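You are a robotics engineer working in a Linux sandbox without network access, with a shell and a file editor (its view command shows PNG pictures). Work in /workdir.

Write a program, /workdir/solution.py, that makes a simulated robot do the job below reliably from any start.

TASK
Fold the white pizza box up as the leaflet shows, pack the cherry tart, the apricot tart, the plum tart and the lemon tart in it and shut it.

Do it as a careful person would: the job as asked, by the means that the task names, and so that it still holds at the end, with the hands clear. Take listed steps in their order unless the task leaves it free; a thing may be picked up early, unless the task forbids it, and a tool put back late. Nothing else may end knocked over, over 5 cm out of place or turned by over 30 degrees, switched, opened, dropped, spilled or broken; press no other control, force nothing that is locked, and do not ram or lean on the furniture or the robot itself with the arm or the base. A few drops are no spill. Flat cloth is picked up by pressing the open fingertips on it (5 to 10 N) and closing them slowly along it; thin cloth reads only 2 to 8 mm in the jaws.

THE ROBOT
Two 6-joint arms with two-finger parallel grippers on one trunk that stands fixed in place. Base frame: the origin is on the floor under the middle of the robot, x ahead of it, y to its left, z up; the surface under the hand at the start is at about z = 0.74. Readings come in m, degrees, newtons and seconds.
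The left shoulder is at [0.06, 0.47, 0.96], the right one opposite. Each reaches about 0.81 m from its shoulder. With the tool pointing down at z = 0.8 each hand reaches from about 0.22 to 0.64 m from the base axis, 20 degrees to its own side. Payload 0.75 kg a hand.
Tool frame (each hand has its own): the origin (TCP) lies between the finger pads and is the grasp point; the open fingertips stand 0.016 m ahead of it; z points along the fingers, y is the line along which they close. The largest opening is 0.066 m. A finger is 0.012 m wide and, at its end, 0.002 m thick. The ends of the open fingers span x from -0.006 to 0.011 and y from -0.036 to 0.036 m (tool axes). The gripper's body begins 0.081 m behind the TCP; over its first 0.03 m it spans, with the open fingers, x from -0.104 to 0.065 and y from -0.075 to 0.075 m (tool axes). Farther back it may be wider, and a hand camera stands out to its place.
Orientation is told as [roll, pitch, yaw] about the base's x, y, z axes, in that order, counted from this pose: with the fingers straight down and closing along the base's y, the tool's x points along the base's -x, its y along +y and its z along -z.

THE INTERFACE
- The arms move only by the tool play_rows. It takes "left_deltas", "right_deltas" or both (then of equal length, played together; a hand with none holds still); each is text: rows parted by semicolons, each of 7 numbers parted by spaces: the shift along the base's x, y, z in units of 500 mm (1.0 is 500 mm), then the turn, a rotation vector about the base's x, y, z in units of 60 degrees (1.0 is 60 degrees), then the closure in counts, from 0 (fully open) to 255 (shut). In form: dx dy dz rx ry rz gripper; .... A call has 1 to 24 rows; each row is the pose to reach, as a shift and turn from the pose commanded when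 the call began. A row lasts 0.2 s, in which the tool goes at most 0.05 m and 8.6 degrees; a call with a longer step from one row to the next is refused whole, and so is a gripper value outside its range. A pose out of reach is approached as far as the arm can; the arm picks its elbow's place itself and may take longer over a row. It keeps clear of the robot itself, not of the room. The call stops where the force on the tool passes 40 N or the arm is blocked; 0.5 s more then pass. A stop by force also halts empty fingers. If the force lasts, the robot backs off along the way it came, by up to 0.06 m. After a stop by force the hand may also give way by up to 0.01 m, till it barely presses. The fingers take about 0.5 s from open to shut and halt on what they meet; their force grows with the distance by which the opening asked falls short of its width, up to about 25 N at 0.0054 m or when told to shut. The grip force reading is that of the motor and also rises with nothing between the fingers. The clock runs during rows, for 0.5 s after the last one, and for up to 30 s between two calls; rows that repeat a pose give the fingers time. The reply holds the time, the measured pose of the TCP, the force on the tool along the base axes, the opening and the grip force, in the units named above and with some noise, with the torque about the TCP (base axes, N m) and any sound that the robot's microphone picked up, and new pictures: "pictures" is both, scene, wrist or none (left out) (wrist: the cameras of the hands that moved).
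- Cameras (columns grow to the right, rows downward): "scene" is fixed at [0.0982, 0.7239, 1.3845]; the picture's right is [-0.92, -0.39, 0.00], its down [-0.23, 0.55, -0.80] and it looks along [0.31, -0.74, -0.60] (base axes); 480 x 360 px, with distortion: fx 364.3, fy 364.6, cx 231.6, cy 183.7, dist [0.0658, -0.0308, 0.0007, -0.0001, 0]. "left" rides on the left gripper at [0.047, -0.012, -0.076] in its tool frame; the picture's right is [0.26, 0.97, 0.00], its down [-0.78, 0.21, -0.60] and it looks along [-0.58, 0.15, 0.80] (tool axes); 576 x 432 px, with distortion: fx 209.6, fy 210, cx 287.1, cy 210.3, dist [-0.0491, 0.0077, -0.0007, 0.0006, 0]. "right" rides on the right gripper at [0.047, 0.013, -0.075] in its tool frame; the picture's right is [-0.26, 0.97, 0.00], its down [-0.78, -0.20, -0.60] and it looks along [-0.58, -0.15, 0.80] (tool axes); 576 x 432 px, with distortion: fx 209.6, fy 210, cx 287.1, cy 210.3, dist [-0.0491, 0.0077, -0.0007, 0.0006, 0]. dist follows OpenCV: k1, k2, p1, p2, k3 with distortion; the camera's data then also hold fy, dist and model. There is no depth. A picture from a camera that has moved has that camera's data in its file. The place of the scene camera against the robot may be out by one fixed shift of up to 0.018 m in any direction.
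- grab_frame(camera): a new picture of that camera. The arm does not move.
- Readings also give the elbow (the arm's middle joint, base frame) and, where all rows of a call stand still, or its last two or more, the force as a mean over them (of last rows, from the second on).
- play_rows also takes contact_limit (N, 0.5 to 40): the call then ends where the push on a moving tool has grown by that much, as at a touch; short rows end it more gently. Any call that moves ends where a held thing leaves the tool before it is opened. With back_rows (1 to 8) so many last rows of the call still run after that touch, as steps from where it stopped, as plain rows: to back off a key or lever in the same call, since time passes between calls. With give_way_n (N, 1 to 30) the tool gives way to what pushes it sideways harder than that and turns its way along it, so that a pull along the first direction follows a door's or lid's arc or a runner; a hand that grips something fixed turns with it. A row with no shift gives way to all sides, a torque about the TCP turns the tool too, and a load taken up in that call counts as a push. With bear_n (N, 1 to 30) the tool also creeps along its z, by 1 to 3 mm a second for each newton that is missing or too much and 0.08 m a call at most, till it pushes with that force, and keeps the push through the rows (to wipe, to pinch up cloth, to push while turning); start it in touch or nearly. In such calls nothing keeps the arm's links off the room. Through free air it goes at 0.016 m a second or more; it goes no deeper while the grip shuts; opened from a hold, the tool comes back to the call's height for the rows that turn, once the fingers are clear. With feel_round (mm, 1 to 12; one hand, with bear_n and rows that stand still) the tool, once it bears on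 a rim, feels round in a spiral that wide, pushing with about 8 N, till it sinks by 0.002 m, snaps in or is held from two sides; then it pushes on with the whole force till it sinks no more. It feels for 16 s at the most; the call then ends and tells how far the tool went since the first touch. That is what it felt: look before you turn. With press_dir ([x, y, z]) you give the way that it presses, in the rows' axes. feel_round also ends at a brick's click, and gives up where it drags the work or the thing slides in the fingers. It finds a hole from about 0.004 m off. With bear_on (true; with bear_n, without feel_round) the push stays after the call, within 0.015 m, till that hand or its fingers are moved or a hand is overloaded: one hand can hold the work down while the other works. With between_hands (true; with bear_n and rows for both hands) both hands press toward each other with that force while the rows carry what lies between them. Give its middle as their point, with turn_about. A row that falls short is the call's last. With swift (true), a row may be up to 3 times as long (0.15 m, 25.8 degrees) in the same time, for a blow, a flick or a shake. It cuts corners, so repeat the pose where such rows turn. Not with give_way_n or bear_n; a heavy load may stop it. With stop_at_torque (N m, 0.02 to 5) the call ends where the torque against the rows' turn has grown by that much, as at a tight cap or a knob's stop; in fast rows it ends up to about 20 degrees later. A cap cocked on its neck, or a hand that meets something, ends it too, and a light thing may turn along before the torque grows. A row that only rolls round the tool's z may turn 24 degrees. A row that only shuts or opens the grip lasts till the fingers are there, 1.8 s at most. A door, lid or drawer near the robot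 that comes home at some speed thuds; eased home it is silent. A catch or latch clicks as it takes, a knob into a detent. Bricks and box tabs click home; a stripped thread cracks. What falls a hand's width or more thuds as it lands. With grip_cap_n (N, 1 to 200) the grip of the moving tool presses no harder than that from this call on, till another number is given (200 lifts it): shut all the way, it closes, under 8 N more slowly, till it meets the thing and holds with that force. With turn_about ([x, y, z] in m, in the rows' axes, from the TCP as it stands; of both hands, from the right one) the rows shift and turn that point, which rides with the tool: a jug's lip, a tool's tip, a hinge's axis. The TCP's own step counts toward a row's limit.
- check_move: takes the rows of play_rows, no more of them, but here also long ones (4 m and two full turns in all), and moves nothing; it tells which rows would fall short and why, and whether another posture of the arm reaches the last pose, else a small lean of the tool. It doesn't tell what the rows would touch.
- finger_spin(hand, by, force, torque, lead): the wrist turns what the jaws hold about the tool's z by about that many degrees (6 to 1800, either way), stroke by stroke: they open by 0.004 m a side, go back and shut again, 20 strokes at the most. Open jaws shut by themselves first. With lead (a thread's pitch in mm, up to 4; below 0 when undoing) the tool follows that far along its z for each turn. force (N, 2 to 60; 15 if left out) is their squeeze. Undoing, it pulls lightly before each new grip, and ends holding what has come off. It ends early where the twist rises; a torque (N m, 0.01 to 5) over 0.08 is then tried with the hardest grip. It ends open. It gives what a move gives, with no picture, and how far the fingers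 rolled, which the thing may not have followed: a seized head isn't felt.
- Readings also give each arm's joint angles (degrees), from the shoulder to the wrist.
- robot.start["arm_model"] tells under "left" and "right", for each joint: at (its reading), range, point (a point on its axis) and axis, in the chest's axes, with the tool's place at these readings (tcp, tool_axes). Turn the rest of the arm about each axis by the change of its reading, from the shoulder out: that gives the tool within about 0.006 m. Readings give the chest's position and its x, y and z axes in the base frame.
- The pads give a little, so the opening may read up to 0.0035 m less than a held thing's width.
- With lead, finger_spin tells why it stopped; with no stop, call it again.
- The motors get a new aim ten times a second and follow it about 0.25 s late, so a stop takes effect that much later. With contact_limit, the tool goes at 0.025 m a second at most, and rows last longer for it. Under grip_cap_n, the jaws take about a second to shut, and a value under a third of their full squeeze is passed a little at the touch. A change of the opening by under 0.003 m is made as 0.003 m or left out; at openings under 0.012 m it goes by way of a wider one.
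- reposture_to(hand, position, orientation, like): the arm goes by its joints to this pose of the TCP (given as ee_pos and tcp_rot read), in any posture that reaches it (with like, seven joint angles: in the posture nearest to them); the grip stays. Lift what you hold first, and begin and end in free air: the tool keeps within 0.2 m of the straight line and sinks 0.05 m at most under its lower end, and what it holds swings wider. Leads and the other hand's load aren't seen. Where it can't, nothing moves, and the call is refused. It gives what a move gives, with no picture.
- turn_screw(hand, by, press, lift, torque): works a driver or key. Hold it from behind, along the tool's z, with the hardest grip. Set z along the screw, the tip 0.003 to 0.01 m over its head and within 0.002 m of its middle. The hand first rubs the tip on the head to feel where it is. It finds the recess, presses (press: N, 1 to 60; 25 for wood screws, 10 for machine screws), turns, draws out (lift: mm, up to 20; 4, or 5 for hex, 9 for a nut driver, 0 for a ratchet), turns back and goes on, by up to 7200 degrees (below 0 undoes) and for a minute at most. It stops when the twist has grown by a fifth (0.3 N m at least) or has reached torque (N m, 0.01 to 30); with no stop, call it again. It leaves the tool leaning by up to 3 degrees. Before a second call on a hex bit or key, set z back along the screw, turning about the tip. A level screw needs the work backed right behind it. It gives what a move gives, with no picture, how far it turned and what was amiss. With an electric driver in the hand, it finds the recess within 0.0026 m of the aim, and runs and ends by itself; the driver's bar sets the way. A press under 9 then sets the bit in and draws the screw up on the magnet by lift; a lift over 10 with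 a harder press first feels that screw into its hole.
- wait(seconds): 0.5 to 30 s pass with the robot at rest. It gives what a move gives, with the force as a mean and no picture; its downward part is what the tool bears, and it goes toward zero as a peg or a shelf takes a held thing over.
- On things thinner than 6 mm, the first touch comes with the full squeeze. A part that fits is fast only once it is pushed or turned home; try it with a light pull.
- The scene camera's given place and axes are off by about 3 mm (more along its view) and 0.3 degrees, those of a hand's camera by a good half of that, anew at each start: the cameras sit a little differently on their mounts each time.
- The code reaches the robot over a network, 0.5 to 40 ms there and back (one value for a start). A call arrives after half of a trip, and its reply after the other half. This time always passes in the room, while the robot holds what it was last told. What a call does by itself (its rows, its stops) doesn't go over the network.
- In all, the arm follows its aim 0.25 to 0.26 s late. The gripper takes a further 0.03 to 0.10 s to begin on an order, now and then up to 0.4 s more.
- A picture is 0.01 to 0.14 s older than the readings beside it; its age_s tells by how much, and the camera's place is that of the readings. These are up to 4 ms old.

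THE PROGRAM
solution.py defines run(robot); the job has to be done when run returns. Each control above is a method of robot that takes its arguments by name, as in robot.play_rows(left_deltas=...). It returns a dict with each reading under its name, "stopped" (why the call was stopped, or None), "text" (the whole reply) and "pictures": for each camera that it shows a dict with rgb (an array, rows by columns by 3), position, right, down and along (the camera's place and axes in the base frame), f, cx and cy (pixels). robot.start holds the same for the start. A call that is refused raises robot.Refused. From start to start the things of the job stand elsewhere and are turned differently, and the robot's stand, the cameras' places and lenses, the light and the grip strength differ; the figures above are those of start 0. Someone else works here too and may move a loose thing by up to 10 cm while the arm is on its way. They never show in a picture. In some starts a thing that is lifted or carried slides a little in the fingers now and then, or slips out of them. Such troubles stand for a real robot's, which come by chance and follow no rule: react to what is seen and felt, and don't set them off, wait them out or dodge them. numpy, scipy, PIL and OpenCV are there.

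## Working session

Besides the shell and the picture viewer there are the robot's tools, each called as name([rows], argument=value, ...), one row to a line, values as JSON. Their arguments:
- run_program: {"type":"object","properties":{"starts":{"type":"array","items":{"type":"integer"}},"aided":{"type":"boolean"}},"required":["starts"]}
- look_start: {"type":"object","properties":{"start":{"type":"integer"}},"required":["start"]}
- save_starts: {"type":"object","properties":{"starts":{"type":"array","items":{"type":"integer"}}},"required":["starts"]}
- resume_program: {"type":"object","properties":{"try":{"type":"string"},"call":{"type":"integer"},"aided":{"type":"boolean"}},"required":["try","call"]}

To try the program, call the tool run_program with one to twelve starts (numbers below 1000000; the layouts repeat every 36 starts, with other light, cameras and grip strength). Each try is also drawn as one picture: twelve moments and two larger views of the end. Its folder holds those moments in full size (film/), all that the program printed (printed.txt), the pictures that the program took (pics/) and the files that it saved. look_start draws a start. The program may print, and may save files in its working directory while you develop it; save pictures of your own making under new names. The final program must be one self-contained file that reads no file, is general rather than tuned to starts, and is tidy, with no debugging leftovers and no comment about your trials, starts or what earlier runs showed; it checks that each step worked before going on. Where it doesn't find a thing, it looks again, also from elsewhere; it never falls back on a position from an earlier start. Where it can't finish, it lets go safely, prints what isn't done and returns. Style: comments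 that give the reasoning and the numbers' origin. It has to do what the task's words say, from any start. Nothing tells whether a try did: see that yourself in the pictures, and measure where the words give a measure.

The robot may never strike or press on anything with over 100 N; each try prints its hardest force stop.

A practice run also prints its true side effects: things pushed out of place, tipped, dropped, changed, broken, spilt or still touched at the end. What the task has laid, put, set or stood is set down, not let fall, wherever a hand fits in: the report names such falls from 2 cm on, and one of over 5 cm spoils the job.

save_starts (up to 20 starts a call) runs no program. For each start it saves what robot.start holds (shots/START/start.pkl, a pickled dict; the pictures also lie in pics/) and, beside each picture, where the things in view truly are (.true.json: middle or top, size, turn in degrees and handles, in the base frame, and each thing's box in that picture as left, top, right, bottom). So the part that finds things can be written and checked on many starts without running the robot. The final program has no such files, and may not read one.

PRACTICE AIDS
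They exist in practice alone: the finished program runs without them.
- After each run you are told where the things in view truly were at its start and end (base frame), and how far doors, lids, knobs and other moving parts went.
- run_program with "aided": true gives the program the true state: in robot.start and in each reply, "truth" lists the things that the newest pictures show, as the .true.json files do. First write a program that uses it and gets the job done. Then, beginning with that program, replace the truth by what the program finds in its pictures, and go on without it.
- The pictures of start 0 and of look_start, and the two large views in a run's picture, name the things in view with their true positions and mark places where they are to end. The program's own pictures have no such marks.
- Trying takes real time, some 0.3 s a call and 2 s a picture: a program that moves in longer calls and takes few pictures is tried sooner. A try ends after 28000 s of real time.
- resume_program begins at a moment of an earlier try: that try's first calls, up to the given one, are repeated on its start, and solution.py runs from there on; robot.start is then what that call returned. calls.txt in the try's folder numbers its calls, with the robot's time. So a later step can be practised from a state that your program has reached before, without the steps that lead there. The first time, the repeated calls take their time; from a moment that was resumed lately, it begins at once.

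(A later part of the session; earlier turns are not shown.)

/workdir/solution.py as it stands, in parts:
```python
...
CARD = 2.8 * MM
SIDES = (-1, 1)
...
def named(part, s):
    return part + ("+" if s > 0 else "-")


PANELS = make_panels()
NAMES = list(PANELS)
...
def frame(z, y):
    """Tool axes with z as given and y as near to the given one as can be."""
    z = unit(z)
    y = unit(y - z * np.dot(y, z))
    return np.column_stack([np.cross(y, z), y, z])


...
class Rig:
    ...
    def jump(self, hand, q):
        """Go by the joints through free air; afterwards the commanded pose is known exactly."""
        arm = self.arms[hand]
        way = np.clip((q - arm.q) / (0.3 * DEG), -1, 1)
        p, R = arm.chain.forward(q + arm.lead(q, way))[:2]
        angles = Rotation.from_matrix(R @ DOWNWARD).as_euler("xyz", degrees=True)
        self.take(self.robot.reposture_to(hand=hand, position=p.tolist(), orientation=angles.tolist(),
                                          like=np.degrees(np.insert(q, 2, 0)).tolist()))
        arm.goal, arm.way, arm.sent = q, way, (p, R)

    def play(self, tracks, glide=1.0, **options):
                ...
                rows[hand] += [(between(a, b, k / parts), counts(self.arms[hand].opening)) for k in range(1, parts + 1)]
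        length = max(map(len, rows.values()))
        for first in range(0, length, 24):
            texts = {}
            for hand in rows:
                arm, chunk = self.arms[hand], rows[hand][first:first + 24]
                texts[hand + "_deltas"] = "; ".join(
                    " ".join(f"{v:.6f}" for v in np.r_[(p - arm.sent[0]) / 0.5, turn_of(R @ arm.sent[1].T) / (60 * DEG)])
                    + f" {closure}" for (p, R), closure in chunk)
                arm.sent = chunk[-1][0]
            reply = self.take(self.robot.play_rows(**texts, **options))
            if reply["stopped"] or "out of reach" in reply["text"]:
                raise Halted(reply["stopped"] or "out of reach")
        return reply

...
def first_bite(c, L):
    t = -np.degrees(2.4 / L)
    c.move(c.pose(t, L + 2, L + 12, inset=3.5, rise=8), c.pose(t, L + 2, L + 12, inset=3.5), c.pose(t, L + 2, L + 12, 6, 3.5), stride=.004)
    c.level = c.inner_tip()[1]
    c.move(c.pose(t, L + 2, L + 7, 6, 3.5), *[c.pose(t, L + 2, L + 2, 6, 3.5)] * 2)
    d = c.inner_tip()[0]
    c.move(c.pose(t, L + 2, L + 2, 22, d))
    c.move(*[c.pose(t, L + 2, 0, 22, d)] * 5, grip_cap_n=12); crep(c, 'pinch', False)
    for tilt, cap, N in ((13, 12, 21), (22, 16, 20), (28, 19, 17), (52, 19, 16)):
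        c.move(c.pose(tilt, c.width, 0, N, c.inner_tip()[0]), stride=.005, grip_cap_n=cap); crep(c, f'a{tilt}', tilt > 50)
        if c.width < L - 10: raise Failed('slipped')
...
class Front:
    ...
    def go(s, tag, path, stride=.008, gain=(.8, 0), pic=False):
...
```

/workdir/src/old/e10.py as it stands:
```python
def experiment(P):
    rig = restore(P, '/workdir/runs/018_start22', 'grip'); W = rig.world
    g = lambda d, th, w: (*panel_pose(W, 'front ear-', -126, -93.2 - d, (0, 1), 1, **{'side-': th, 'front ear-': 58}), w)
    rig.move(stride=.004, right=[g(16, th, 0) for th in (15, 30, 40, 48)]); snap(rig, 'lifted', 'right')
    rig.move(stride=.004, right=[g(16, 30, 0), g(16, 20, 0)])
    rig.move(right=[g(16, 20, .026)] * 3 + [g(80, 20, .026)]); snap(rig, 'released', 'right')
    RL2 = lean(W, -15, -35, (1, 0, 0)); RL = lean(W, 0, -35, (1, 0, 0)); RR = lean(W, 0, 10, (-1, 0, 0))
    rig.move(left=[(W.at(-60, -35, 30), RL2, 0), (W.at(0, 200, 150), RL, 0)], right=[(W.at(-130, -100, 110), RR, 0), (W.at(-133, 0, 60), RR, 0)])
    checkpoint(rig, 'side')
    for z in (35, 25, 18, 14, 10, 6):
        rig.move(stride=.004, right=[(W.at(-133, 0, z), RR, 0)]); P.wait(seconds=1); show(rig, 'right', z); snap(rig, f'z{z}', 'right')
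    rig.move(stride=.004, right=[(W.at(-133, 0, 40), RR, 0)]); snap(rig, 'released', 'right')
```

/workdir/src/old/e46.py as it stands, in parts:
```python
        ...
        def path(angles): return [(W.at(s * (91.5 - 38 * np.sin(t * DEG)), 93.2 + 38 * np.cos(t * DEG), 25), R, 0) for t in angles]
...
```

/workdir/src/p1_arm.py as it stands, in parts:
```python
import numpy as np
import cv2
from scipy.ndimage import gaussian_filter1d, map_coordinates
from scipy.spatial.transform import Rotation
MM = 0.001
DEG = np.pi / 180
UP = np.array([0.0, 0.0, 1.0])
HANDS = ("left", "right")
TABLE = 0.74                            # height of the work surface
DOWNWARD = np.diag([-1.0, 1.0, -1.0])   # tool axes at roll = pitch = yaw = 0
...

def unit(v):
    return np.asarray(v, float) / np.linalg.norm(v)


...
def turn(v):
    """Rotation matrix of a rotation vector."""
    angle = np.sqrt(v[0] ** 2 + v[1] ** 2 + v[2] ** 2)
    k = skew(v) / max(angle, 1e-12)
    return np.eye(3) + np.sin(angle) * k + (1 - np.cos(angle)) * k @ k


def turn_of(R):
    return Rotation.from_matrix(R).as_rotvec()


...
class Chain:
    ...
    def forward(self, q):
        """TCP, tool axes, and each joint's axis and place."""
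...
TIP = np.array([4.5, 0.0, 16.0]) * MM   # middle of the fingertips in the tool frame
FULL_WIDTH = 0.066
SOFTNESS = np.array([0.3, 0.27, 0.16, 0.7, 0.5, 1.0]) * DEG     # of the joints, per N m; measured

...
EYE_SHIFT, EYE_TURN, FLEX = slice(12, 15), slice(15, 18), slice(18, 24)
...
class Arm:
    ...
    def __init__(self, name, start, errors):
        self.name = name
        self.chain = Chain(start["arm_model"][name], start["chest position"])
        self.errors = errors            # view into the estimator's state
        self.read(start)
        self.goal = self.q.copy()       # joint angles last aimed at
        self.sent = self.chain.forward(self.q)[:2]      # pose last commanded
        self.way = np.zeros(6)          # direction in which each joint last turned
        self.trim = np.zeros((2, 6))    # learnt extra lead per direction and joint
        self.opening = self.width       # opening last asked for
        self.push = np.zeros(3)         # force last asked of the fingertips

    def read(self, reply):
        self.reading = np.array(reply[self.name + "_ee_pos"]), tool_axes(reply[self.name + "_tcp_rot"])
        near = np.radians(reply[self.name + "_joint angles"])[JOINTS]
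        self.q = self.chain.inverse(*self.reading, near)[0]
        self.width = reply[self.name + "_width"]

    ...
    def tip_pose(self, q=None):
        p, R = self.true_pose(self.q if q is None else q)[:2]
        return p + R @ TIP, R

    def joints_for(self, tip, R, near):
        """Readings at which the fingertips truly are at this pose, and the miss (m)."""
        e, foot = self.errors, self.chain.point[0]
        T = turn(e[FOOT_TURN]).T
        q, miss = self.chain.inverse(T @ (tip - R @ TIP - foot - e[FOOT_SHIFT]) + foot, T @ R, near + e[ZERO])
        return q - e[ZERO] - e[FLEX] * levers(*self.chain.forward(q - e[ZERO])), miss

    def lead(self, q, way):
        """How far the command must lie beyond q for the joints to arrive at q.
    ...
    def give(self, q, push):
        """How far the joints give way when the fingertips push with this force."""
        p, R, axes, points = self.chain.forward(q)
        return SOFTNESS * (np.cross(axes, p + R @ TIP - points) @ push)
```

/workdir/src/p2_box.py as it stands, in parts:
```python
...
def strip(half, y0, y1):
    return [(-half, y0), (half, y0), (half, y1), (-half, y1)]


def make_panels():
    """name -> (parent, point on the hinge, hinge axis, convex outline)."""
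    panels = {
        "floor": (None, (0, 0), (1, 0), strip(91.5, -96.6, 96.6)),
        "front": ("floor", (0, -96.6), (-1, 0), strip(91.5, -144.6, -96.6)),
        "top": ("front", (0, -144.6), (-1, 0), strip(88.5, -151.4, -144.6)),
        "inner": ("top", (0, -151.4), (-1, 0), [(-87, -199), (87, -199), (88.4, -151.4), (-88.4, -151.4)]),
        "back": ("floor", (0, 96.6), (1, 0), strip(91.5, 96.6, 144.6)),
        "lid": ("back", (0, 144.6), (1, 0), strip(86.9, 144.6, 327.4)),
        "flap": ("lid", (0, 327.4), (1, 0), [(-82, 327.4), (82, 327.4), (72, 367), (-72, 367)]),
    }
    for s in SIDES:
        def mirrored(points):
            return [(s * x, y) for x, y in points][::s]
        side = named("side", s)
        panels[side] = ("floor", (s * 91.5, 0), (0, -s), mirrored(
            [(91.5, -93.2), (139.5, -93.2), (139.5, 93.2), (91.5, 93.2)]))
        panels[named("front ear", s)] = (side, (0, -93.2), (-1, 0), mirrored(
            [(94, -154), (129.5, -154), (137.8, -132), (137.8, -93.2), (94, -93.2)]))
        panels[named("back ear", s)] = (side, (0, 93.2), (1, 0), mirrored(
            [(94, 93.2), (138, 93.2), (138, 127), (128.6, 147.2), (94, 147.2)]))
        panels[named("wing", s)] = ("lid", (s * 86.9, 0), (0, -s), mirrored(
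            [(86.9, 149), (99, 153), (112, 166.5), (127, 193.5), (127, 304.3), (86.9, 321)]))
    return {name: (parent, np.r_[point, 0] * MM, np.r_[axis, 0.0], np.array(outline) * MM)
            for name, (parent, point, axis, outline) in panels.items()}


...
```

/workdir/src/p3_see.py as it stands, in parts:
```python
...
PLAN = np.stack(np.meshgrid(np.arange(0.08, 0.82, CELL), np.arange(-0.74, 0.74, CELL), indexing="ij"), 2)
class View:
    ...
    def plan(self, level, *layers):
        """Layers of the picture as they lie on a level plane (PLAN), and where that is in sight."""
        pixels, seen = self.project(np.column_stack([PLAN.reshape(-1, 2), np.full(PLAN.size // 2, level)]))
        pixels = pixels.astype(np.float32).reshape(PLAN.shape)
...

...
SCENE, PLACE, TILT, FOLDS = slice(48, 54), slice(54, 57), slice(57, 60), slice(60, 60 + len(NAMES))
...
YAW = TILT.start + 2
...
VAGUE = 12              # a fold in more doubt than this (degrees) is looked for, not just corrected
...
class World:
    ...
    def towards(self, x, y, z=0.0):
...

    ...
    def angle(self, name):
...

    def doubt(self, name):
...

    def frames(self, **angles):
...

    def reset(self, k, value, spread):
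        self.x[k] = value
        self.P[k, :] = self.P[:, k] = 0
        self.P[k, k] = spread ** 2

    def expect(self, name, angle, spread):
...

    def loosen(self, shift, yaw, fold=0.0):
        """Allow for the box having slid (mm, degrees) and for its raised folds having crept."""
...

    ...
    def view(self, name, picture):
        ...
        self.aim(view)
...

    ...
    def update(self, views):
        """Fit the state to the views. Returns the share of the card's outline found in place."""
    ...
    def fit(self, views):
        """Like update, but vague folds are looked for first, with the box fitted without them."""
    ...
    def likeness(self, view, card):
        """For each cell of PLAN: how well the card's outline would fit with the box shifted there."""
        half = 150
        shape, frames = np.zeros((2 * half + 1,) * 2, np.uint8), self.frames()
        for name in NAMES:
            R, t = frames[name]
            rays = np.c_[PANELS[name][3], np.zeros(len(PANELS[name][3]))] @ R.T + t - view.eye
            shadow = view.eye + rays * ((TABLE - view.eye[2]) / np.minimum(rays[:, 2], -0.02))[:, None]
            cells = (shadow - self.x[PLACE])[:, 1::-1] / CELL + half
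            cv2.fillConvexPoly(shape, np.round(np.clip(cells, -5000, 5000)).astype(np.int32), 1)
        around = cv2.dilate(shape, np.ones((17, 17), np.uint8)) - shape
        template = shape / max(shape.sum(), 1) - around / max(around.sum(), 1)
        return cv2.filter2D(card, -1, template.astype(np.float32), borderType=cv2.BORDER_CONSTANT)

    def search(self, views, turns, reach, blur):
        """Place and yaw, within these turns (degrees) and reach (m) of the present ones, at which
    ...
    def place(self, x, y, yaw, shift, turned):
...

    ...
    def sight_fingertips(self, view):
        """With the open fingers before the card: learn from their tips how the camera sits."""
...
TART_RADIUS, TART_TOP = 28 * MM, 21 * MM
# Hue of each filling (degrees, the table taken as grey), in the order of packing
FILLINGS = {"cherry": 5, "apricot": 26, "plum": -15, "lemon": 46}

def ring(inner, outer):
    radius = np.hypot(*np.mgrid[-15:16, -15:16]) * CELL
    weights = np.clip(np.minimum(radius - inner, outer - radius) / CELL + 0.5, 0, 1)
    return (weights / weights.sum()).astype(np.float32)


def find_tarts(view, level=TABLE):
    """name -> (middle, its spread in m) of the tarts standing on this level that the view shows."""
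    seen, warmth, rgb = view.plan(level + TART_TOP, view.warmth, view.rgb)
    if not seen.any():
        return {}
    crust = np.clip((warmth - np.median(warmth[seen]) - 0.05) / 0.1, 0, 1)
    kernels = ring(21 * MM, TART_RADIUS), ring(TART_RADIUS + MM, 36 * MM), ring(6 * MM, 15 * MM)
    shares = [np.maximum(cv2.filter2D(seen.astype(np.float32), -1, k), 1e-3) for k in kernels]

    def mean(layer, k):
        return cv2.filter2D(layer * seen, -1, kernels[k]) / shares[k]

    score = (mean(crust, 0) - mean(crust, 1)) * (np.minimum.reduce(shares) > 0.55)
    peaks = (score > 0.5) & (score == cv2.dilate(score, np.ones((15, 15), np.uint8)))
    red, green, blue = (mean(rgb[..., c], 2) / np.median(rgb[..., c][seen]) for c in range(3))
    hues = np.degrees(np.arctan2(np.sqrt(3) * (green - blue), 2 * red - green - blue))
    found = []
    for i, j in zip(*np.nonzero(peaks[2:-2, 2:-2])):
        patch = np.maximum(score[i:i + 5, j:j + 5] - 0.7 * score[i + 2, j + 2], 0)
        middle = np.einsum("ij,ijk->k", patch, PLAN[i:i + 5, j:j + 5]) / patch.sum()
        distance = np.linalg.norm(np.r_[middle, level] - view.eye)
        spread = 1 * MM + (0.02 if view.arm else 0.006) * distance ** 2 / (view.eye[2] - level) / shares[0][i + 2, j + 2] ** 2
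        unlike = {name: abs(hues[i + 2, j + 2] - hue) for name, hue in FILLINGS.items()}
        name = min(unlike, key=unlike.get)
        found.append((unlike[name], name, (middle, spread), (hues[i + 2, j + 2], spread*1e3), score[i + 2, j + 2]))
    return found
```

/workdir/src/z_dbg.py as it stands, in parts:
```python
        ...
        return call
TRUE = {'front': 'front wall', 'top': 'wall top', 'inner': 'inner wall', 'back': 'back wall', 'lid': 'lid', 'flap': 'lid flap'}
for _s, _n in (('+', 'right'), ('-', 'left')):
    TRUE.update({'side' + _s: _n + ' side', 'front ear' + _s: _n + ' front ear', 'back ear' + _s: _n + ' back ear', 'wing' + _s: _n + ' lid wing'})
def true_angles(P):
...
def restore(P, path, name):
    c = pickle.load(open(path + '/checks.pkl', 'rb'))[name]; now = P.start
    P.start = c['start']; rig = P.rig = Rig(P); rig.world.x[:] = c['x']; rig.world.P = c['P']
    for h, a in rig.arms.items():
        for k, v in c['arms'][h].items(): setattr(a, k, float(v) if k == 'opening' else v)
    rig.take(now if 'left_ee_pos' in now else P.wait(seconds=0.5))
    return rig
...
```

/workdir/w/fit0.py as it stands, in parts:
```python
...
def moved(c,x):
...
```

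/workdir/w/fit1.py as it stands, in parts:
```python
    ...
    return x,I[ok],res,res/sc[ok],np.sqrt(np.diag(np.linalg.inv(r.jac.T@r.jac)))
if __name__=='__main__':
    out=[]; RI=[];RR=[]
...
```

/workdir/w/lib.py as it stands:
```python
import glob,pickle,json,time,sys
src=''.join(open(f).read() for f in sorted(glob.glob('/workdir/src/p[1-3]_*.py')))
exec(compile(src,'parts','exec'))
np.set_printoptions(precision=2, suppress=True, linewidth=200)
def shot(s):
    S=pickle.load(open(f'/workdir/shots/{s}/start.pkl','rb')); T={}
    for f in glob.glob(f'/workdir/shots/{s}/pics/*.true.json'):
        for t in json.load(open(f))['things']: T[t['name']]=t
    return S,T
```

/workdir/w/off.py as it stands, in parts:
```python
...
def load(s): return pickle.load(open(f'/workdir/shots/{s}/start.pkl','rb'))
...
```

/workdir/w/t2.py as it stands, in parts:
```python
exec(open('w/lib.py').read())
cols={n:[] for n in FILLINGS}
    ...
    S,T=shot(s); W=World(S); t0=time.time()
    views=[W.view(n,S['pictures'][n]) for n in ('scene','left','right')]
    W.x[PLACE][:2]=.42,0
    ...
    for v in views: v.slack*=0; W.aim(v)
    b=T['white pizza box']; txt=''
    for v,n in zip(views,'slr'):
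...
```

```bash
cd /workdir && python3 - <<'E'
s=open('src/p3_see.py').read()
a=s.index('    red, green, blue = (mean'); 
s=s[:a]+'''    red, green, blue = (mean(rgb[..., c], 2) / np.median(rgb[..., c][seen]) for c in range(3))
    hue = np.degrees(np.arctan2(np.sqrt(3) * (green - blue), 2 * red - green - blue))
    redness = np.log((mean(rgb[..., 0], 2) + 8) / (mean(rgb[..., 0], 0) + 8))
    found = []
    for i, j in np.argwhere(peaks[2:-2, 2:-2]) + 2:
        near = slice(i - 2, i + 3), slice(j - 2, j + 3)
        weights = np.maximum(score[near] - 0.7 * score[i, j], 0)
        middle = np.einsum("ij,ijk->k", weights, PLAN[near]) / weights.sum()
        # an error of aim grows with the distance and with the slant of the view
        slanted = np.sum((np.r_[middle, level] - view.eye) ** 2) / (view.eye[2] - level)
        spread = MM + (0.02 if view.arm else 0.006) * slanted / shares[0][i, j] ** 2
        unlike, name = min((np.hypot((hue[i, j] - h) / 10, (redness[i, j] - r) / 0.15), name)
                           for name, (h, r) in FILLINGS.items())
        if spread < 16 * MM:
            found.append((unlike, name, tuple(middle), spread))
    return {name: (np.array(middle), spread) for _, name, middle, spread in sorted(found, reverse=True)}
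'''
a=s.index('# Hue of each filling'); b=s.index('def ring(')
s=s[:a]+'''# In the order of packing: hue of each filling (degrees, the table taken as grey), and the log
# of its red against that of its crust.
FILLINGS = {"cherry": (4, -0.18), "apricot": (27, 0.16), "plum": (-8, -0.6), "lemon": (46, 0.19)}


'''+s[b:]
open('src/p3_see.py','w').write(s)
E
cat > w/t3.py <<'E'
exec(open('w/lib.py').read())
TRUE = {'front': 'front wall', 'top': 'wall top', 'inner': 'inner wall', 'back': 'back wall', 'lid': 'lid', 'flap': 'lid flap'}
for _s, _n in (('+', 'right'), ('-', 'left')):
    TRUE.update({'side' + _s: _n + ' side', 'front ear' + _s: _n + ' front ear', 'back ear' + _s: _n + ' back ear', 'wing' + _s: _n + ' lid wing'})
def case(run,call,names,shift=(3,-2)):
    D=pickle.load(open(f'runs/{run}_start8/log.pkl','rb')); L=D['log']; C=pickle.load(open(f'runs/{run}_start8/checks.pkl','rb'))
    c=list(C.values())[-1]; W=World(c['start']); T={}
    for rep in [D['start']]+[e['rep'] for e in L[:call]]:
        for t in rep.get('truth') or []: T[t['name']]=t
        if 'left_ee_pos' in rep:
            for a in W.arms.values(): a.read(rep)
    W.x[:]=L[call-1]['state']['x']; W.P=c['P'].copy()
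    b=T['white pizza box']; W.place(b['centre'][0]-.0012+shift[0]*MM,b['centre'][1]+.0063+shift[1]*MM,b['yaw']*DEG,5,2)
    A={n:T['white pizza box '+t]['now'] for n,t in TRUE.items() if 'white pizza box '+t in T}
    for n,a in A.items(): W.expect(n,a,1)
    for n in names: W.expect(n,45,30)
    views=[W.view(n,p) for n,p in L[call-1]['rep']['pictures'].items()]; t0=time.time()
    q=W.fit(views)
    print(run,call,list(L[call-1]['rep']['pictures']),'q%.2f'%q,' '.join('%s %.1f/%.1f(%.1f)'%(n,W.angle(n),A[n],W.doubt(n)) for n in names),'off',(W.x[PLACE][:2]-b['centre'][:2])/MM,'%.1fs'%(time.time()-t0))
if __name__=='__main__':
  for c in [('035',15,['side+']),('035',16,['side+']),('035',19,['side-']),('035',30,['side-']),('035',36,['side-']),('035',42,['side-']),('035',53,['side-']),('036',3,['side-','side+']),('036',11,['front ear-']),('036',16,['front ear+']),('036',29,['back ear-']),
          ('056',3,['inner']),('056',11,['inner']),('056',16,['inner']),('056',41,['top']),('065',77,['wing-']),('065',76,['wing-']),('084',14,['flap']),('084',20,['flap']),('084',24,['flap']),('084',36,['back']),('084',44,['back']),('084',45,['back'])]:
    try: case(*c)
    except Exception as e: print(c,repr(e))
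E
python3 w/t3.py
```

```text
035 15 ['right'] q0.74 side+ 81.9/79.6(0.7) off [0.96 5.02] 0.4s
035 16 ['right'] q0.75 side+ 81.9/79.6(0.7) off [0.89 4.99] 0.4s
035 19 ['right'] q0.84 side- 1.9/0.2(2.5) off [-0.67  4.52] 0.4s
035 30 ['right'] q0.81 side- 14.8/22.3(3.1) off [0.53 4.71] 0.4s
035 36 ['right'] q0.53 side- 32.9/36.5(1.6) off [0.68 4.99] 0.4s
035 42 ['right'] q0.42 side- 66.9/67.7(0.6) off [0.05 4.86] 0.4s
035 53 ['right'] q0.72 side- 79.1/79.6(1.9) off [0.34 5.43] 0.4s
036 3 ['right'] q0.62 side- 80.2/79.6(0.5) side+ 80.7/79.2(3.6) off [0.21 5.69] 0.6s
036 11 ['right'] q0.46 front ear- 74.0/75.6(1.4) off [1.37 5.76] 0.4s
036 16 ['right'] q0.61 front ear+ 72.4/73.7(0.9) off [1.75 5.29] 0.3s
036 29 ['left'] q0.63 back ear- 76.3/75.9(1.2) off [2.21 5.16] 0.4s
056 3 ['right'] q0.87 inner -1.0/0.1(2.0) off [2.21 4.46] 0.3s
056 11 ['right'] q0.86 inner 6.2/7.6(2.2) off [2.1  4.54] 0.3s
056 16 ['left'] q0.80 inner 7.2/7.6(1.5) off [3.25 4.02] 0.3s
056 41 ['left'] q0.68 top 57.0/58.9(2.9) off [2.89 3.44] 0.3s
065 77 ['left'] q0.71 wing- 81.8/80.7(0.9) off [0.38 5.98] 0.4s
065 76 [] q0.00 wing- 45.0/80.7(30.0) off [1.8 4.3] 0.0s
084 14 ['left'] q0.82 flap 26.1/25.6(2.5) off [1.34 5.18] 0.2s
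084 20 ['left'] q0.94 flap 40.8/40.5(2.0) off [2.11 4.88] 0.2s
084 24 ['left'] q0.83 flap 50.0/47.1(2.1) off [1.31 3.65] 0.3s
084 36 ['scene'] q0.69 back 13.9/18.2(1.1) off [1.69 5.19] 0.3s
084 44 ['right'] q0.55 back 32.3/32.9(0.9) off [1.8  4.02] 0.4s
084 45 ['scene'] q0.38 back 32.4/32.9(1.2) off [1.35 4.45] 0.3s
```

```bash
cd /workdir && cat runs/087_start8/out.txt | sed -E 's/ \??(be.|fe.|wing.|top|inner|front|side.)=[-0-9.]+//g' | cut -c1-150; grep -n "sweep(\|hold(" src/old/e2[3-6].py | cut -c1-200 | head; python3 - <<'E'
import pickle
L=pickle.load(open('/workdir/runs/064_start8/log.pkl','rb'))['log']
print([k for k in L[8]['rep']]); print(L[8]['rep']['text'][-330:])
import glob
seen=set()
for f in sorted(glob.glob('/workdir/runs/*/out.txt')):
    for l in open(f):
        if 'STOPPED' in l or 'TEXT' in l or 'REFUSED' in l:
            import re; k=re.sub(r'[-0-9.]+','#',l)[:60]+re.sub(r'[-0-9.]+','#',l)[-50:]
            if k not in seen: seen.add(k); print(f[14:17],l.strip()[:330])
E
```

```text
l [3.1 0.3 5.3] r [ 0.5  0.2 -0.6] 5 start box(414.0 -59.0 741.0 y-3.0 t0.0) back=90.3 lid=71.6 flap=46.4
l [ 0.2  1.7 -0. ] r [-0.1  0.5  0.4] 8 touch box(415.0 -60.0 741.0 y-3.0 t0.0) back=90.3 lid=66.6 flap=49.1
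l [-0.7 -0.8 -0.5] r [-0.4 -1.1 -0.6] 11 mid box(415.0 -58.0 741.0 y-3.0 t0.0) back=84.9 lid=73.1 flap=71.0
l [-1.2 -0.1 -1. ] r [0.4 0.2 0.2] 14 late box(415.0 -56.0 741.0 y-3.0 t0.0) back=84.9 lid=73.2 flap=78.3
l [-1.3  0.  -0.6] r [ 0.3 -0.1  0.6] 17 end box(415.0 -56.0 741.0 y-3.0 t0.0) back=85.0 lid=73.4 flap=85.9
l [-1.9 -0.1 -5.3] r [-0.7  1.1  1.4] 20 down box(415.0 -56.0 741.0 y-3.0 t0.0) back=87.1 lid=73.5 flap=88.7
l [ 2.1 -3.1  9.8] r [ 1.7 -2.5 -0.1] 23 in box(415.0 -56.0 741.0 y-3.0 t0.0) back=87.3 lid=92.8 flap=86.7
CHECKPOINT in 23
25 free box(415.0 -56.0 741.0 y-3.0 t0.0) back=87.4 lid=92.9 flap=86.7
27 over box(413.0 -52.0 741.0 y-3.0 t0.0) back=87.3 lid=92.9 flap=86.6
29 alone box(413.0 -52.0 741.0 y-3.0 t0.0) back=87.3 lid=92.9 flap=86.6
[-1.1  0.5 -0.7] 32 p6 box(413.0 -52.0 741.0 y-3.0 t0.0) back=87.3 lid=92.9 flap=86.6
[-3.4 -1.7 -0.5] 35 p3 box(413.0 -52.0 741.0 y-3.0 t0.0) back=87.3 lid=92.9 flap=86.6
[-2.9 -2.3 -0.8] 38 p1 box(413.0 -52.0 741.0 y-3.0 t0.0) back=87.3 lid=92.9 flap=86.6
[-3.8 -3.6 -0.4] 41 p0 box(413.0 -52.0 741.0 y-3.0 t0.0) back=87.4 lid=93.3 flap=85.9
[-1.5 -0.6 -0.8] 44 p-1 box(413.0 -52.0 741.0 y-3.0 t0.0) back=87.5 lid=94.2 flap=84.3
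[-5.2 -2.9  0.6] 47 p-2 box(413.0 -52.0 741.0 y-3.0 t0.0) back=87.5 lid=94.6 flap=83.5
51 off box(413.0 -52.0 741.0 y-3.0 t0.0) back=87.5 lid=94.6 flap=83.5
CHECKPOINT shut 51
54 wait box(413.0 -52.0 741.0 y-3.0 t0.0) back=87.5 lid=94.6 flap=83.5
57 wait box(413.0 -52.0 741.0 y-3.0 t0.0) back=87.5 lid=94.6 flap=83.5
src/old/e26.py:10:    hold(rig, 'left', 0, 120, -30, 20)
['stopped', 'text', 'time', 'left_ee_pos', 'left_tcp_rot', 'left_wrist_force', 'left_moment', 'left_width', 'left_finger_force', 'left_joint angles', 'left_elbow', 'right_ee_pos', 'right_tcp_rot', 'right_wrist_force', 'right_moment', 'right_width', 'right_finger_force', 'right_joint angles', 'right_elbow', "right joints allow a turn about the tool's z of", 'chest position', 'chest axes', 'heard', 'stops so far', 'truth', 'pictures']
oint angles: [44.0, 41.3, 0.0, 87.5, -5.6, 47.4, 41.9]
right_elbow: [0.235, -0.3011, 1.146]
right joints allow a turn about the tool's z of: [130.0, -210.0]
chest position: [-0.0002, 0.0, 0.9601]
chest axes: [[1.0, 0.0, 0.0002], [0.0, 1.0, -0.0001], [-0.0002, 0.0001, 1.0]]
heard: click, click
stops so far: 3, the hardest at 42 N
006 STOPPED stopped in row 2 (left hand): the force on the tool changed by as much as was asked; the commanded pose now lies on the row's line, as far along as the tool got
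012 10 STOPPED stopped in row 3 (right hand): the force on the tool passed its limit at 40 N (the readings are from after the stop); the commanded pose is now the measured one
036 31 STOPPED stopped in row 10 (left hand): the force on the tool passed its limit at 40 N (the readings are from after the stop); the commanded pose is now the measured one
047 12 STOPPED stopped in row 5 (right hand): the held thing left the tool; the commanded pose is now the measured one
063 1 TEXT heard: click, click
070 13 STOPPED stopped in row 10 (left hand): the held thing left the tool; the commanded pose is now the measured one
078 16 TEXT left hand out of reach, approached as far as the arm can: row 2 (row 2: the arm can't take that pose from this posture; short by 0.017 m and 2.0 degrees)
079 13 STOPPED stopped in row 18 (left hand): the force on the tool passed its limit at 40 N (the readings are from after the stop) (hand on the other arm); the commanded pose is now the measured one
079 13 TEXT left hand out of reach, approached as far as the arm can: row 18 (row 18: the arm would meet the other arm; short by 0.014 m and 1.0 degrees)
```

```bash
cd /workdir && cat > src/p4_move.py <<'E'


# ---------------------------------------------------------------------------------------------
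# Moving. Paths are laid out for the true fingertips, turned into joint angles, and sent with
# the lead that the soft joints need.

class Failed(Exception):
    """A move ended early, or a step did not have the effect that it should."""


class Pose(NamedTuple):
    tip: np.ndarray                     # middle of the fingertips
    axes: np.ndarray
    opening: float = 0.0                # mm
    push: np.ndarray = np.zeros(3)      # force of the fingertips on the work

    def shifted(self, shift):
        return self._replace(tip=self.tip + shift)

    def raised(self, mm):
        return self._replace(tip=self.tip + UP * mm * MM, push=np.zeros(3))

    def backed(self, mm):
        return self._replace(tip=self.tip - self.axes[:, 2] * mm * MM, push=np.zeros(3))

    def opened(self, mm):
        return self._replace(opening=mm)

    def pressing(self, newtons):
        return self._replace(push=-UP * newtons)


USUAL = np.array([45, 35, 90, 0, 50, 30]) * DEG     # elbow up, wrist unflipped, for either arm
FULL_GRIP = 200                                     # lifts the cap on the grip
LOCKED = 0.42       # share of the outline in place: a right fit gives about 0.7, a wrong one 0.2


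def frame(z, y):
    """Tool axes with z as given and y as near to the given one as can be."""
    z = unit(z)
    y = unit(y - z * np.dot(y, z))
    return np.column_stack([np.cross(y, z), y, z])


def between(a, b, t):
    return a[0] + (b[0] - a[0]) * t, turn(turn_of(b[1] @ a[1].T) * t) @ a[1]


def steps_apart(a, b, stride, swing):
    return max(np.linalg.norm(b[0] - a[0]) / stride, np.linalg.norm(turn_of(b[1] @ a[1].T)) / swing)


class Hand:
    """The moves of one hand. Lengths are in millimetres, angles in degrees."""

    def __init__(self, rig, name):
        self.rig, self.name, self.world, self.arm = rig, name, rig.world, rig.world.arms[name]
        self.side = 1 if name == "left" else -1
        self.level = 0.0                # how much too high the fingertips read, found by touch
        self.bias = np.zeros(3)         # see guide

    @property
    def width(self):
        return self.arm.width / MM

    @property
    def height(self):
        return (self.arm.tip_pose()[0][2] - TABLE) / MM - self.level

    def here(self):
        return Pose(*self.arm.tip_pose(), self.arm.opening)

    def pose(self, x, y, z, lean=0.0, opening=0.0, crosswise=False):
        """A pose in the box's frame; with a lean the fingers point toward the lid's end.

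        The jaws close along y, or crosswise along x with the camera on the hand's own side.
        """
        world = self.world
        across = world.towards(self.side, 0) if crosswise else world.towards(0, world.sense)
        return Pose(world.at(x, y, z + self.level), frame(world.towards(0, sin(lean), -cos(lean)), across), opening)

    def reaching(self, point, z, lean, opening=0.0):
        """A pose over a point of the table with the fingers leaning straight away from the shoulder."""
        away = unit(np.r_[point[:2] - self.arm.chain.point[0][:2], 0])
        return Pose(np.r_[point[:2], TABLE + (z + self.level) * MM],
                    frame(away * sin(lean) - UP * cos(lean), np.cross(UP, away)), opening)

    def posture(self, pose):
        """Joint angles for a pose, as near to the usual ones as can be; None if out of reach."""
        solutions = [self.arm.joints_for(pose.tip, pose.axes, USUAL + [0, 0, 0, 0, 0, roll * DEG]) for roll in (0, -90, 90)]
        return min((q for q, miss in solutions if miss < MM), key=lambda q: np.abs(q - USUAL).sum(), default=None)

    def ease(self, pose):
        """Degrees to spare from a stretched elbow, where the joints' friction alone reads as
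        40 N, and from a straight wrist, where the arm can't follow a row."""
        q = self.posture(pose)
        return -90 if q is None else min(q[2] / DEG - 55, q[4] / DEG - 10, 6)

    def best_lean(self, *spots):
        """The lean nearest to 15 degrees that is easy at all these (point, height)."""
        return max((15, 20, 10, 26, 4, 32, 38, 45), key=lambda lean: min(self.ease(self.reaching(*spot, lean)) for spot in spots))

    def track(self, path, stride):
        """(joint angles, opening, push) for each row along straight lines through the poses."""
        arm = self.arm
        q, last, rows = arm.goal, Pose(*arm.tip_pose(arm.goal), push=arm.push), []
        for pose in path:
            change = pose.push - last.push
            parts = int(max(steps_apart(last, pose, stride * MM, min(6, 0.7 * stride) * DEG), np.linalg.norm(change) / 6)) + 1
            for k in range(1, parts + 1):
                q, miss = arm.joints_for(*between(last, pose, k / parts), q)
                if miss > MM:
                    raise Failed(f"a pose is out of the {self.name} hand's reach")
                rows.append((q, pose.opening, last.push + change * k / parts))
            last = pose
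        return rows

    def move(self, *path, stride=30, cap=None):
        """Go through the poses, stride at most in a row; cap limits the grip from now on."""
        self.rig.move({self: path}, stride, cap)

    def arrive(self, *path, stride=30):
        """Move through free air, and take what the joints fell short by into their lead."""
        self.move(*path, stride=stride)
        self.arm.learn()
        self.bias = np.zeros(3)

    def guide(self, *path, stride=8, gain=(0.6, 0.5)):
        """Move against the card's spring. What the hand misses its aim by, level and upright,
        goes into its next move with these gains."""
        self.move(*[pose.shifted(self.bias) for pose in path], stride=stride)
        self.bias = self.bias + (path[-1].tip - self.here().tip) * np.repeat(gain, (2, 1))

    def rise(self, z):
        if self.height < z - 15:
            self.move(self.here().raised(z - self.height))

    def fly(self, pose):
        """Go by the joints to a pose high up; afterwards the commanded pose is known exactly."""
        arm, q = self.arm, self.posture(pose)
        if q is None:
            raise Failed(f"a pose is out of the {self.name} hand's reach")
        self.rise(min(110, (pose.tip[2] - TABLE) / MM))
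        way = np.clip((q - arm.q) / (0.3 * DEG), -1, 1)
        p, R = arm.chain.forward(q + arm.lead(q, way))[:2]
        reply = self.rig.call("reposture_to", hand=self.name, position=p.tolist(), like=np.degrees(np.insert(q, 2, 0)).tolist(),
                              orientation=Rotation.from_matrix(R @ DOWNWARD).as_euler("xyz", degrees=True).tolist())
        arm.goal, arm.way, arm.sent, arm.push = q, way, (p, R), np.zeros(3)
        self.rig.check(reply, [self])

    def park(self):
        """Wait out at the side, high over the tarts and looking down on them."""
        self.rise(self.world.top() + 50)
        self.fly(self.reaching(np.array([0.43, self.side * 0.43]), 260, 0))

    def withdraw(self):
        """Let go of whatever is held or pressed, and draw back along the fingers."""
        pose = self.here().opened(min(self.width + 16, FULL_WIDTH) if self.width > 1 else 0)
        self.move(pose, pose, pose.raised(3), stride=10, cap=FULL_GRIP)
        if self.height < 90:
            self.move(pose.raised(3).backed(45), stride=15)
            self.rise(110)

    def hold(self, x, y, lean, newtons):
        """Pin the box's floor to the table with the shut fingertips."""
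        if self.arm.push.any():
            return
        self.fly(self.pose(x, y, 120, lean))
        self.arrive(self.pose(x, y, 70, lean), self.pose(x, y, 13, lean))
        self.move(self.pose(x, y, CARD / MM, lean).pressing(6), stride=5)
        self.move(self.here().pressing(newtons), stride=5)

    def unhold(self):
        self.move(self.here(), self.here().raised(100), stride=20)


class Rig:
    """Both hands, the cameras, and what they have shown."""

    def __init__(self, robot):
        self.robot = robot
        self.world = World(robot.start)
        self.hands = {name: Hand(self, name) for name in HANDS}
        self.tarts = {}                 # name -> (middle, its spread)
        self.clicks = 0

    def call(self, control, **arguments):
        try:
            reply = getattr(self.robot, control)(**arguments)
        except self.robot.Refused as refusal:
            raise Failed(f"the robot refused a move: {refusal}") from None
        for arm in self.world.arms.values():
            arm.read(reply)
        self.clicks += str(reply.get("heard")).count("click")
        return reply

    def check(self, reply, hands):
        if reply["stopped"] or "out of reach" in reply["text"]:
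            for hand in hands:
                hand.arm.halt(np.array(reply[hand.name + "_wrist_force"]))
            raise Failed(reply["stopped"] or "a row fell short")

    def move(self, paths, stride=30, cap=None):
        """Play the paths (hand -> poses) together; the shorter one waits at its end.

        Each joint is led by its friction while it turns. The lead is taken back in two last
        rows, so that a hand at rest presses with just what its lag is worth.
        """
        tracks = {hand: hand.track(path, stride) for hand, path in paths.items()}
        rows = {hand: [] for hand in tracks}
        for hand in tracks:
            hand.arm.way = np.zeros(6)
        for i in range(max(map(len, tracks.values())) + 2):
            legs = {hand: (rows[hand][-1][0] if i else hand.arm.sent,
                           hand.arm.command(*track[min(i, len(track) - 1)], gliding=i <= len(track)))
                    for hand, track in tracks.items()}
            parts = int(max(steps_apart(a, b, 0.048, 8.3 * DEG) for a, b in legs.values())) + 1
            for hand, (a, b) in legs.items():
                closure = int(np.clip(round(255 * (1 - hand.arm.opening / FULL_WIDTH)), 0, 255))
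                rows[hand] += [(between(a, b, k / parts), closure) for k in range(1, parts + 1)]
        for first in range(0, max(map(len, rows.values())), 24):
            arguments = {} if cap is None else {"grip_cap_n": cap}
            for hand in rows:
                (p0, R0), chunk = hand.arm.sent, rows[hand][first:first + 24]
                arguments[hand.name + "_deltas"] = "; ".join(
                    " ".join(f"{v:.6f}" for v in np.r_[(p - p0) / 0.5, turn_of(R @ R0.T) / (60 * DEG)]) + f" {closure}"
                    for (p, R), closure in chunk)
            reply = self.call("play_rows", **arguments)
            for hand in rows:
                hand.arm.sent = rows[hand][first:first + 24][-1][0]
            self.check(reply, rows)

    def views(self, *cameras):
        return [self.world.view(name, self.robot.grab_frame(camera=name)["pictures"][name]) for name in cameras]

    def note_tarts(self, views):
        """A sighting replaces what is known if it is sharper, or if the tart has plainly moved."""
        for view in views:
            for name, (middle, spread) in find_tarts(view).items():
                known, doubt = self.tarts.get(name, (middle, np.inf))
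                if spread < doubt or np.linalg.norm(middle - known) > 2 * (spread + doubt):
                    self.tarts[name] = middle, spread

    def observe(self, *cameras, slid=4.0):
        """Take pictures and correct what is believed; the box may have slid by so many mm."""
        world, views = self.world, self.views(*cameras)
        world.loosen(slid, slid / 3, 1.0)
        before = world.x.copy(), world.P.copy()
        if world.fit(views) < LOCKED:
            world.x[:], world.P = before
            raise Failed("the box is not where it was")
        self.note_tarts(views)
        return views

    def locate(self, views, guesses, shift):
        """Fit the box from each guess (x, y, yaw) and keep the best fit, if it is a good one."""
        world, fits = self.world, []
        x, P = world.x.copy(), world.P.copy()
        for guess in guesses:
            world.x[:], world.P = x, P.copy()
            world.place(*guess, shift, 3)
            fits.append((world.fit(views), world.x.copy(), world.P))
        share, *best = max(fits, key=lambda fit: fit[0])
        world.x[:], world.P = best if share > LOCKED else (x, P)
        for view in views:
            view.slack = np.zeros(6)
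            world.aim(view)
        if share > LOCKED:
            self.note_tarts(views)
        return share > LOCKED
E
python3 - <<'E'
s=open('/workdir/src/p1_arm.py').read()
s=s.replace('''import numpy as np
import cv2
''','''"""Fold a pizza box from its flat blank, pack four tarts in it and shut it."""

from typing import NamedTuple

import cv2
import numpy as np
''')
s=s.replace('''def unit(v):''','''def sin(degrees):
    return np.sin(degrees * DEG)


def cos(degrees):
    return np.cos(degrees * DEG)


def unit(v):''',1)
s=s.replace("FULL_WIDTH = 0.066\n","FULL_WIDTH = 66                         # mm\n")
s=s.replace("self.opening = self.width       # opening last asked for","self.opening = FULL_WIDTH       # opening last asked for (mm)")
s=s.rstrip('\n')+'''

    def command(self, goal, opening, push, gliding):
        """Make this the arm's aim and return the pose to command for it."""
        q = goal + self.give(goal, push)
        turned = np.where(np.abs(goal - self.goal) > 0.05 * DEG, goal - self.goal,
                          q - self.goal - self.give(self.goal, self.push))
        self.way = np.clip(self.way + turned / (0.1 * DEG), -1, 1)
        self.goal, self.opening, self.push = goal, opening, push
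        return self.chain.forward(q + self.lead(q, self.way * gliding))[:2]

    def learn(self):
        """At rest in free air: take what the joints fell short by into their lead."""
        short = np.clip(self.goal - self.q, -0.6 * DEG, 0.6 * DEG)
        self.trim += 0.7 * short * np.array([1 - self.way, 1 + self.way]) / 2
        self.goal = self.q.copy()

    def halt(self, force):
        """After a stop the robot aims at where the arm is, with the load that it bears."""
        self.goal, self.push = self.q.copy(), -force
        self.sent = self.chain.forward(self.q + self.lead(self.q, np.zeros(6)) + self.give(self.q, self.push))[:2]
'''
open('/workdir/src/p1_arm.py','w').write(s)
s=open('/workdir/src/p3_see.py').read()
s=s.replace('''    def reset(self, k, value, spread):''','''    def corners(self):
        """The corners of each panel as it now stands."""
        return [np.c_[PANELS[name][3], np.zeros(len(PANELS[name][3]))] @ R.T + t for name, (R, t) in self.frames().items()]

    def top(self):
        """Height of the box's highest corner over the table (mm)."""
        return (np.vstack(self.corners())[:, 2].max() - TABLE) / MM

    def reset(self, k, value, spread):''')
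s=s.replace('''        shape, frames = np.zeros((2 * half + 1,) * 2, np.uint8), self.frames()
        for name in NAMES:
            R, t = frames[name]
            rays = np.c_[PANELS[name][3], np.zeros(len(PANELS[name][3]))] @ R.T + t - view.eye
''','''        shape = np.zeros((2 * half + 1,) * 2, np.uint8)
        for corners in self.corners():
            rays = corners - view.eye
''')
open('/workdir/src/p3_see.py','w').write(s)
E
cat > src/p5_fold.py <<'E'


# ---------------------------------------------------------------------------------------------
# Working on one crease. A crease keeps about 0.63 of the farthest bend that it has had, less
# 10 degrees (measured), so a wall stands upright only after a bend to about 160 degrees.

def springback(farthest):
    return 0.63 * farthest - 10


class Crease:
    """A hand at work across a crease, with one finger inside it and one outside.

    Places are (inward of the crease, over the table); a positive tilt leans the hand over the box.
    """

    def __init__(self, hand, name, along=0.0):
        self.hand, self.world, self.name = hand, hand.world, name
        _, point, axis, outline = PANELS[name]
        self.out = np.cross(UP, axis)
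        self.place = point / MM + np.abs(axis) * along
        self.length = np.median(np.sort((outline - point[:2]) @ self.out[:2])[-2:]) / MM

    def outer(self, inward, z, tilt, width=0.0, ask=None, push=(0, 0)):
        """The pose with the outer fingertip at this place; push is (inward, down)."""
        world, out = self.world, self.world.towards(*self.out)
        across = out * cos(tilt) + UP * sin(tilt)
        usual = self.hand.pose(0, 0, 0, crosswise=abs(self.out[0]) > 0.5).axes[:, 1]
        tip = world.at(*self.place[:2], z + self.hand.level) - (out * inward + across * width / 2) * MM
        return Pose(tip, frame(out * sin(tilt) - UP * cos(tilt), across * np.sign(usual @ out)),
                    width if ask is None else ask, -out * push[0] - UP * push[1])

    def inner(self, inset, rise, tilt, width, ask=None, press=0.0):
        """The pose with the inner fingertip inset from the crease and rise over the card."""
        return self.outer(inset - width * cos(tilt), CARD / MM + rise + width * sin(tilt), tilt, width, ask, (0, press))

    def on_wall(self, angle, r, tilt, ask, press=0.0):
        """The pose with the middle of the fingertips r up a wall that stands at this angle."""
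        return self.outer(-r * cos(angle), CARD / MM / 2 + r * sin(angle), tilt, 0, ask, (0, press))

    def inner_tip(self):
        """Inset of the inner fingertip and its rise over the card, as read."""
        tip, axes = self.hand.here()[:2]
        across = axes[:, 1] * np.sign(axes[:, 1] @ self.world.towards(*self.out))
        local = self.world.local(tip - across * self.hand.width * MM / 2)
        return (self.place - local) @ self.out, local[2] - self.hand.level - CARD / MM

    def hover(self, angle):
        """Over the crease, with the open fingers either side of the wall's plan."""
        return self.inner(4, max(25, self.length * sin(angle) + 10), 0, min(self.length + 12, FULL_WIDTH))

    def approach(self):
        pose = self.hover(90)
        self.hand.fly(pose.raised(60))
        self.hand.arrive(pose, self.hover(self.world.angle(self.name)))

    def measure(self):
        """The wall's angle, seen from where the hand hovers or else from farther in."""
        self.hand.rig.observe(self.hand.name)
        if self.world.doubt(self.name) > 6:
            self.hand.arrive(self.hover(90), self.inner(45, 75, 0, FULL_WIDTH))
            self.hand.rig.observe(self.hand.name, "scene")
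            if self.world.doubt(self.name) > 6:
                raise Failed(f"the {self.name} can't be made out")
            self.hand.arrive(self.hover(90), self.hover(self.world.angle(self.name)))
        return self.world.angle(self.name)

    def seat(self, angle, tilt):
        """Set the inner fingertip into the crease and bring the outer finger up to the wall's edge."""
        hand, span = self.hand, self.length * cos(angle) + 2 + 3 * sin(angle)
        wide = self.length + 12
        hand.move(self.inner(3.5, 8, tilt, span, wide), self.inner(3.5, 0, tilt, span, wide, 6), stride=4, cap=FULL_GRIP)
        hand.level = np.clip(hand.level + self.inner_tip()[1], -6, 6)
        # pressed so lightly, the box slides until the edge and the crease just fit between the fingers
        hand.move(self.inner(3.5, 0, tilt, span, span + 5, 6), *[self.inner(3.5, 0, tilt, span, span, 6)] * 2, stride=6)
        return self.inner_tip()[0], span

    def bite(self, angle, farthest=52):
        """Pinch the wall between its edge and its crease and tilt the hand, so that the outer
        finger takes the edge along by friction. The grip stays under the inner fingertip's
        friction, lest that slide; the press eases off with the tilt, to stay under the force stop."""
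        hand = self.hand
        start = -2.4 / self.length / DEG if angle < 4 else 0    # outer fingertip down on the table
        inset, span = self.seat(angle, start)
        self.world.expect(self.name, angle + 15, 20)
        hand.move(self.inner(inset, 0, start, span, span, 22), stride=6)
        hand.move(*[self.inner(inset, 0, start, span, 0, 22)] * 5, cap=12)
        for tilt, cap, press in ((13, 12, 21), (22, 16, 20), (28, 19, 17), (farthest, 19, 16)):
            if hand.width > span - 14:
                hand.move(self.inner(self.inner_tip()[0], 0, tilt, hand.width, 0, press), stride=5, cap=cap)
        tilt, width, inset = min(springback(angle + farthest), 35), hand.width, self.inner_tip()[0]
        wide = self.length + 10
        hand.move(self.inner(inset, 0, tilt + 5, width, 0, 14), *[self.inner(inset, 0, tilt + 5, width + 2, width + 4, 10)] * 2,
                  self.inner(inset + 1, 2, tilt, width + 4), *[self.inner(inset + 3, 3, tilt, wide)] * 2, stride=8)
        hand.arrive(self.inner(inset + 3, 6, 0, wide), self.hover(40), stride=12)

    def stand_up(self, angle, tilt):
        """Shut the jaws on a wall that slopes enough to rise between them, then tilt it farther."""
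        hand = self.hand
        inset, span = self.seat(angle, 0)
        self.world.expect(self.name, (angle + springback(86 + tilt)) / 2, 20)
        hand.move(self.inner(inset, 0, 0, span, span, 20), stride=6, cap=20)
        hand.move(*[self.inner(inset - 2, 0, 0, width, width - 3, 16) for width in np.linspace(span, 3, 10)],
                  *[self.inner(inset - 2, 0, 0, 2, 0, 16)] * 2, stride=6)
        self.check_grip()
        inset, back = self.inner_tip()[0], springback(86 + tilt) - 77
        hand.move(self.inner(inset + 1, 0, tilt, 2, 0, 12), stride=10, cap=FULL_GRIP)
        hand.move(self.inner(inset, 0, back, 2, 0, 12), self.inner(inset + 4, 3, back, 14, 24),
                  self.on_wall(back + 83, self.length + 12, back, 24), stride=10)
        hand.arrive(self.hover(90), stride=15)

    def overbend(self, angle):
        """Take the wall half way up, where the gripper's body clears the box at a tilt of 56."""
        hand, r = self.hand, self.length / 2 + 1
        tilt = min(angle - 77, 0)
        hand.move(self.on_wall(angle + 4, self.length + 12, tilt, 24), self.on_wall(angle + 4, r, tilt, 24), stride=10, cap=FULL_GRIP)
        self.world.expect(self.name, 75, 13)
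        hand.move(*[self.on_wall(angle + 6, r, tilt, 0)] * 3)
        self.check_grip()
        hand.move(*[self.on_wall(85 + t, r, t, 0, 8) for t in (0, 8, 16, 24, 32, 40, 48, 52, 56, 56)], stride=10)
        hand.move(*[self.on_wall(85 + t, r, t, 0, 8) for t in (45, 30, 15, 0)], self.on_wall(78, r, -7, 0), stride=12)
        hand.arrive(*[self.on_wall(78, r, -7, 24)] * 2, self.on_wall(82, self.length + 12, -7, 24), self.hover(90), stride=15)

    def press_over(self, angle):
        """Lay the flank of the shut fingers on the edge of a wall that is nearly upright and
        press it right over. The push points downward, so the box needs no holding."""
        def over(angle, press=0.0):
            flank = max(51, angle - 90)     # the flank is 21 degrees off the fingers' axis
            inward = -self.length * cos(angle) - 1.4 * sin(angle) - 11 * sin(flank) - 1.7
            return self.outer(inward, self.length * sin(angle) - 1.4 * cos(angle) - 11 * cos(flank) + 2.4, 30, push=(0, press))

        self.hand.move(over(angle).raised(30), over(angle).raised(10), stride=20, cap=FULL_GRIP)
        self.world.expect(self.name, 85, 13)
        self.hand.move(over(angle), over(angle, 7), stride=5)
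        self.hand.move(*[over(a, 7) for a in np.linspace(angle, 161, 12)[1:]], stride=8)
        self.hand.arrive(*[over(a, 2) for a in np.linspace(161, 95, 6)], over(85).raised(8), over(85).raised(30),
                         self.hover(90), stride=15)

    def check_grip(self):
        if not 1.2 < self.hand.width < 5:
            raise Failed(f"the {self.name} is not between the fingers")

    def set_to(self, rest):
        """Bend the wall in stages, each chosen by the angle seen, until it rests at this angle."""
        self.approach()
        for _ in range(9):
            angle = self.measure()
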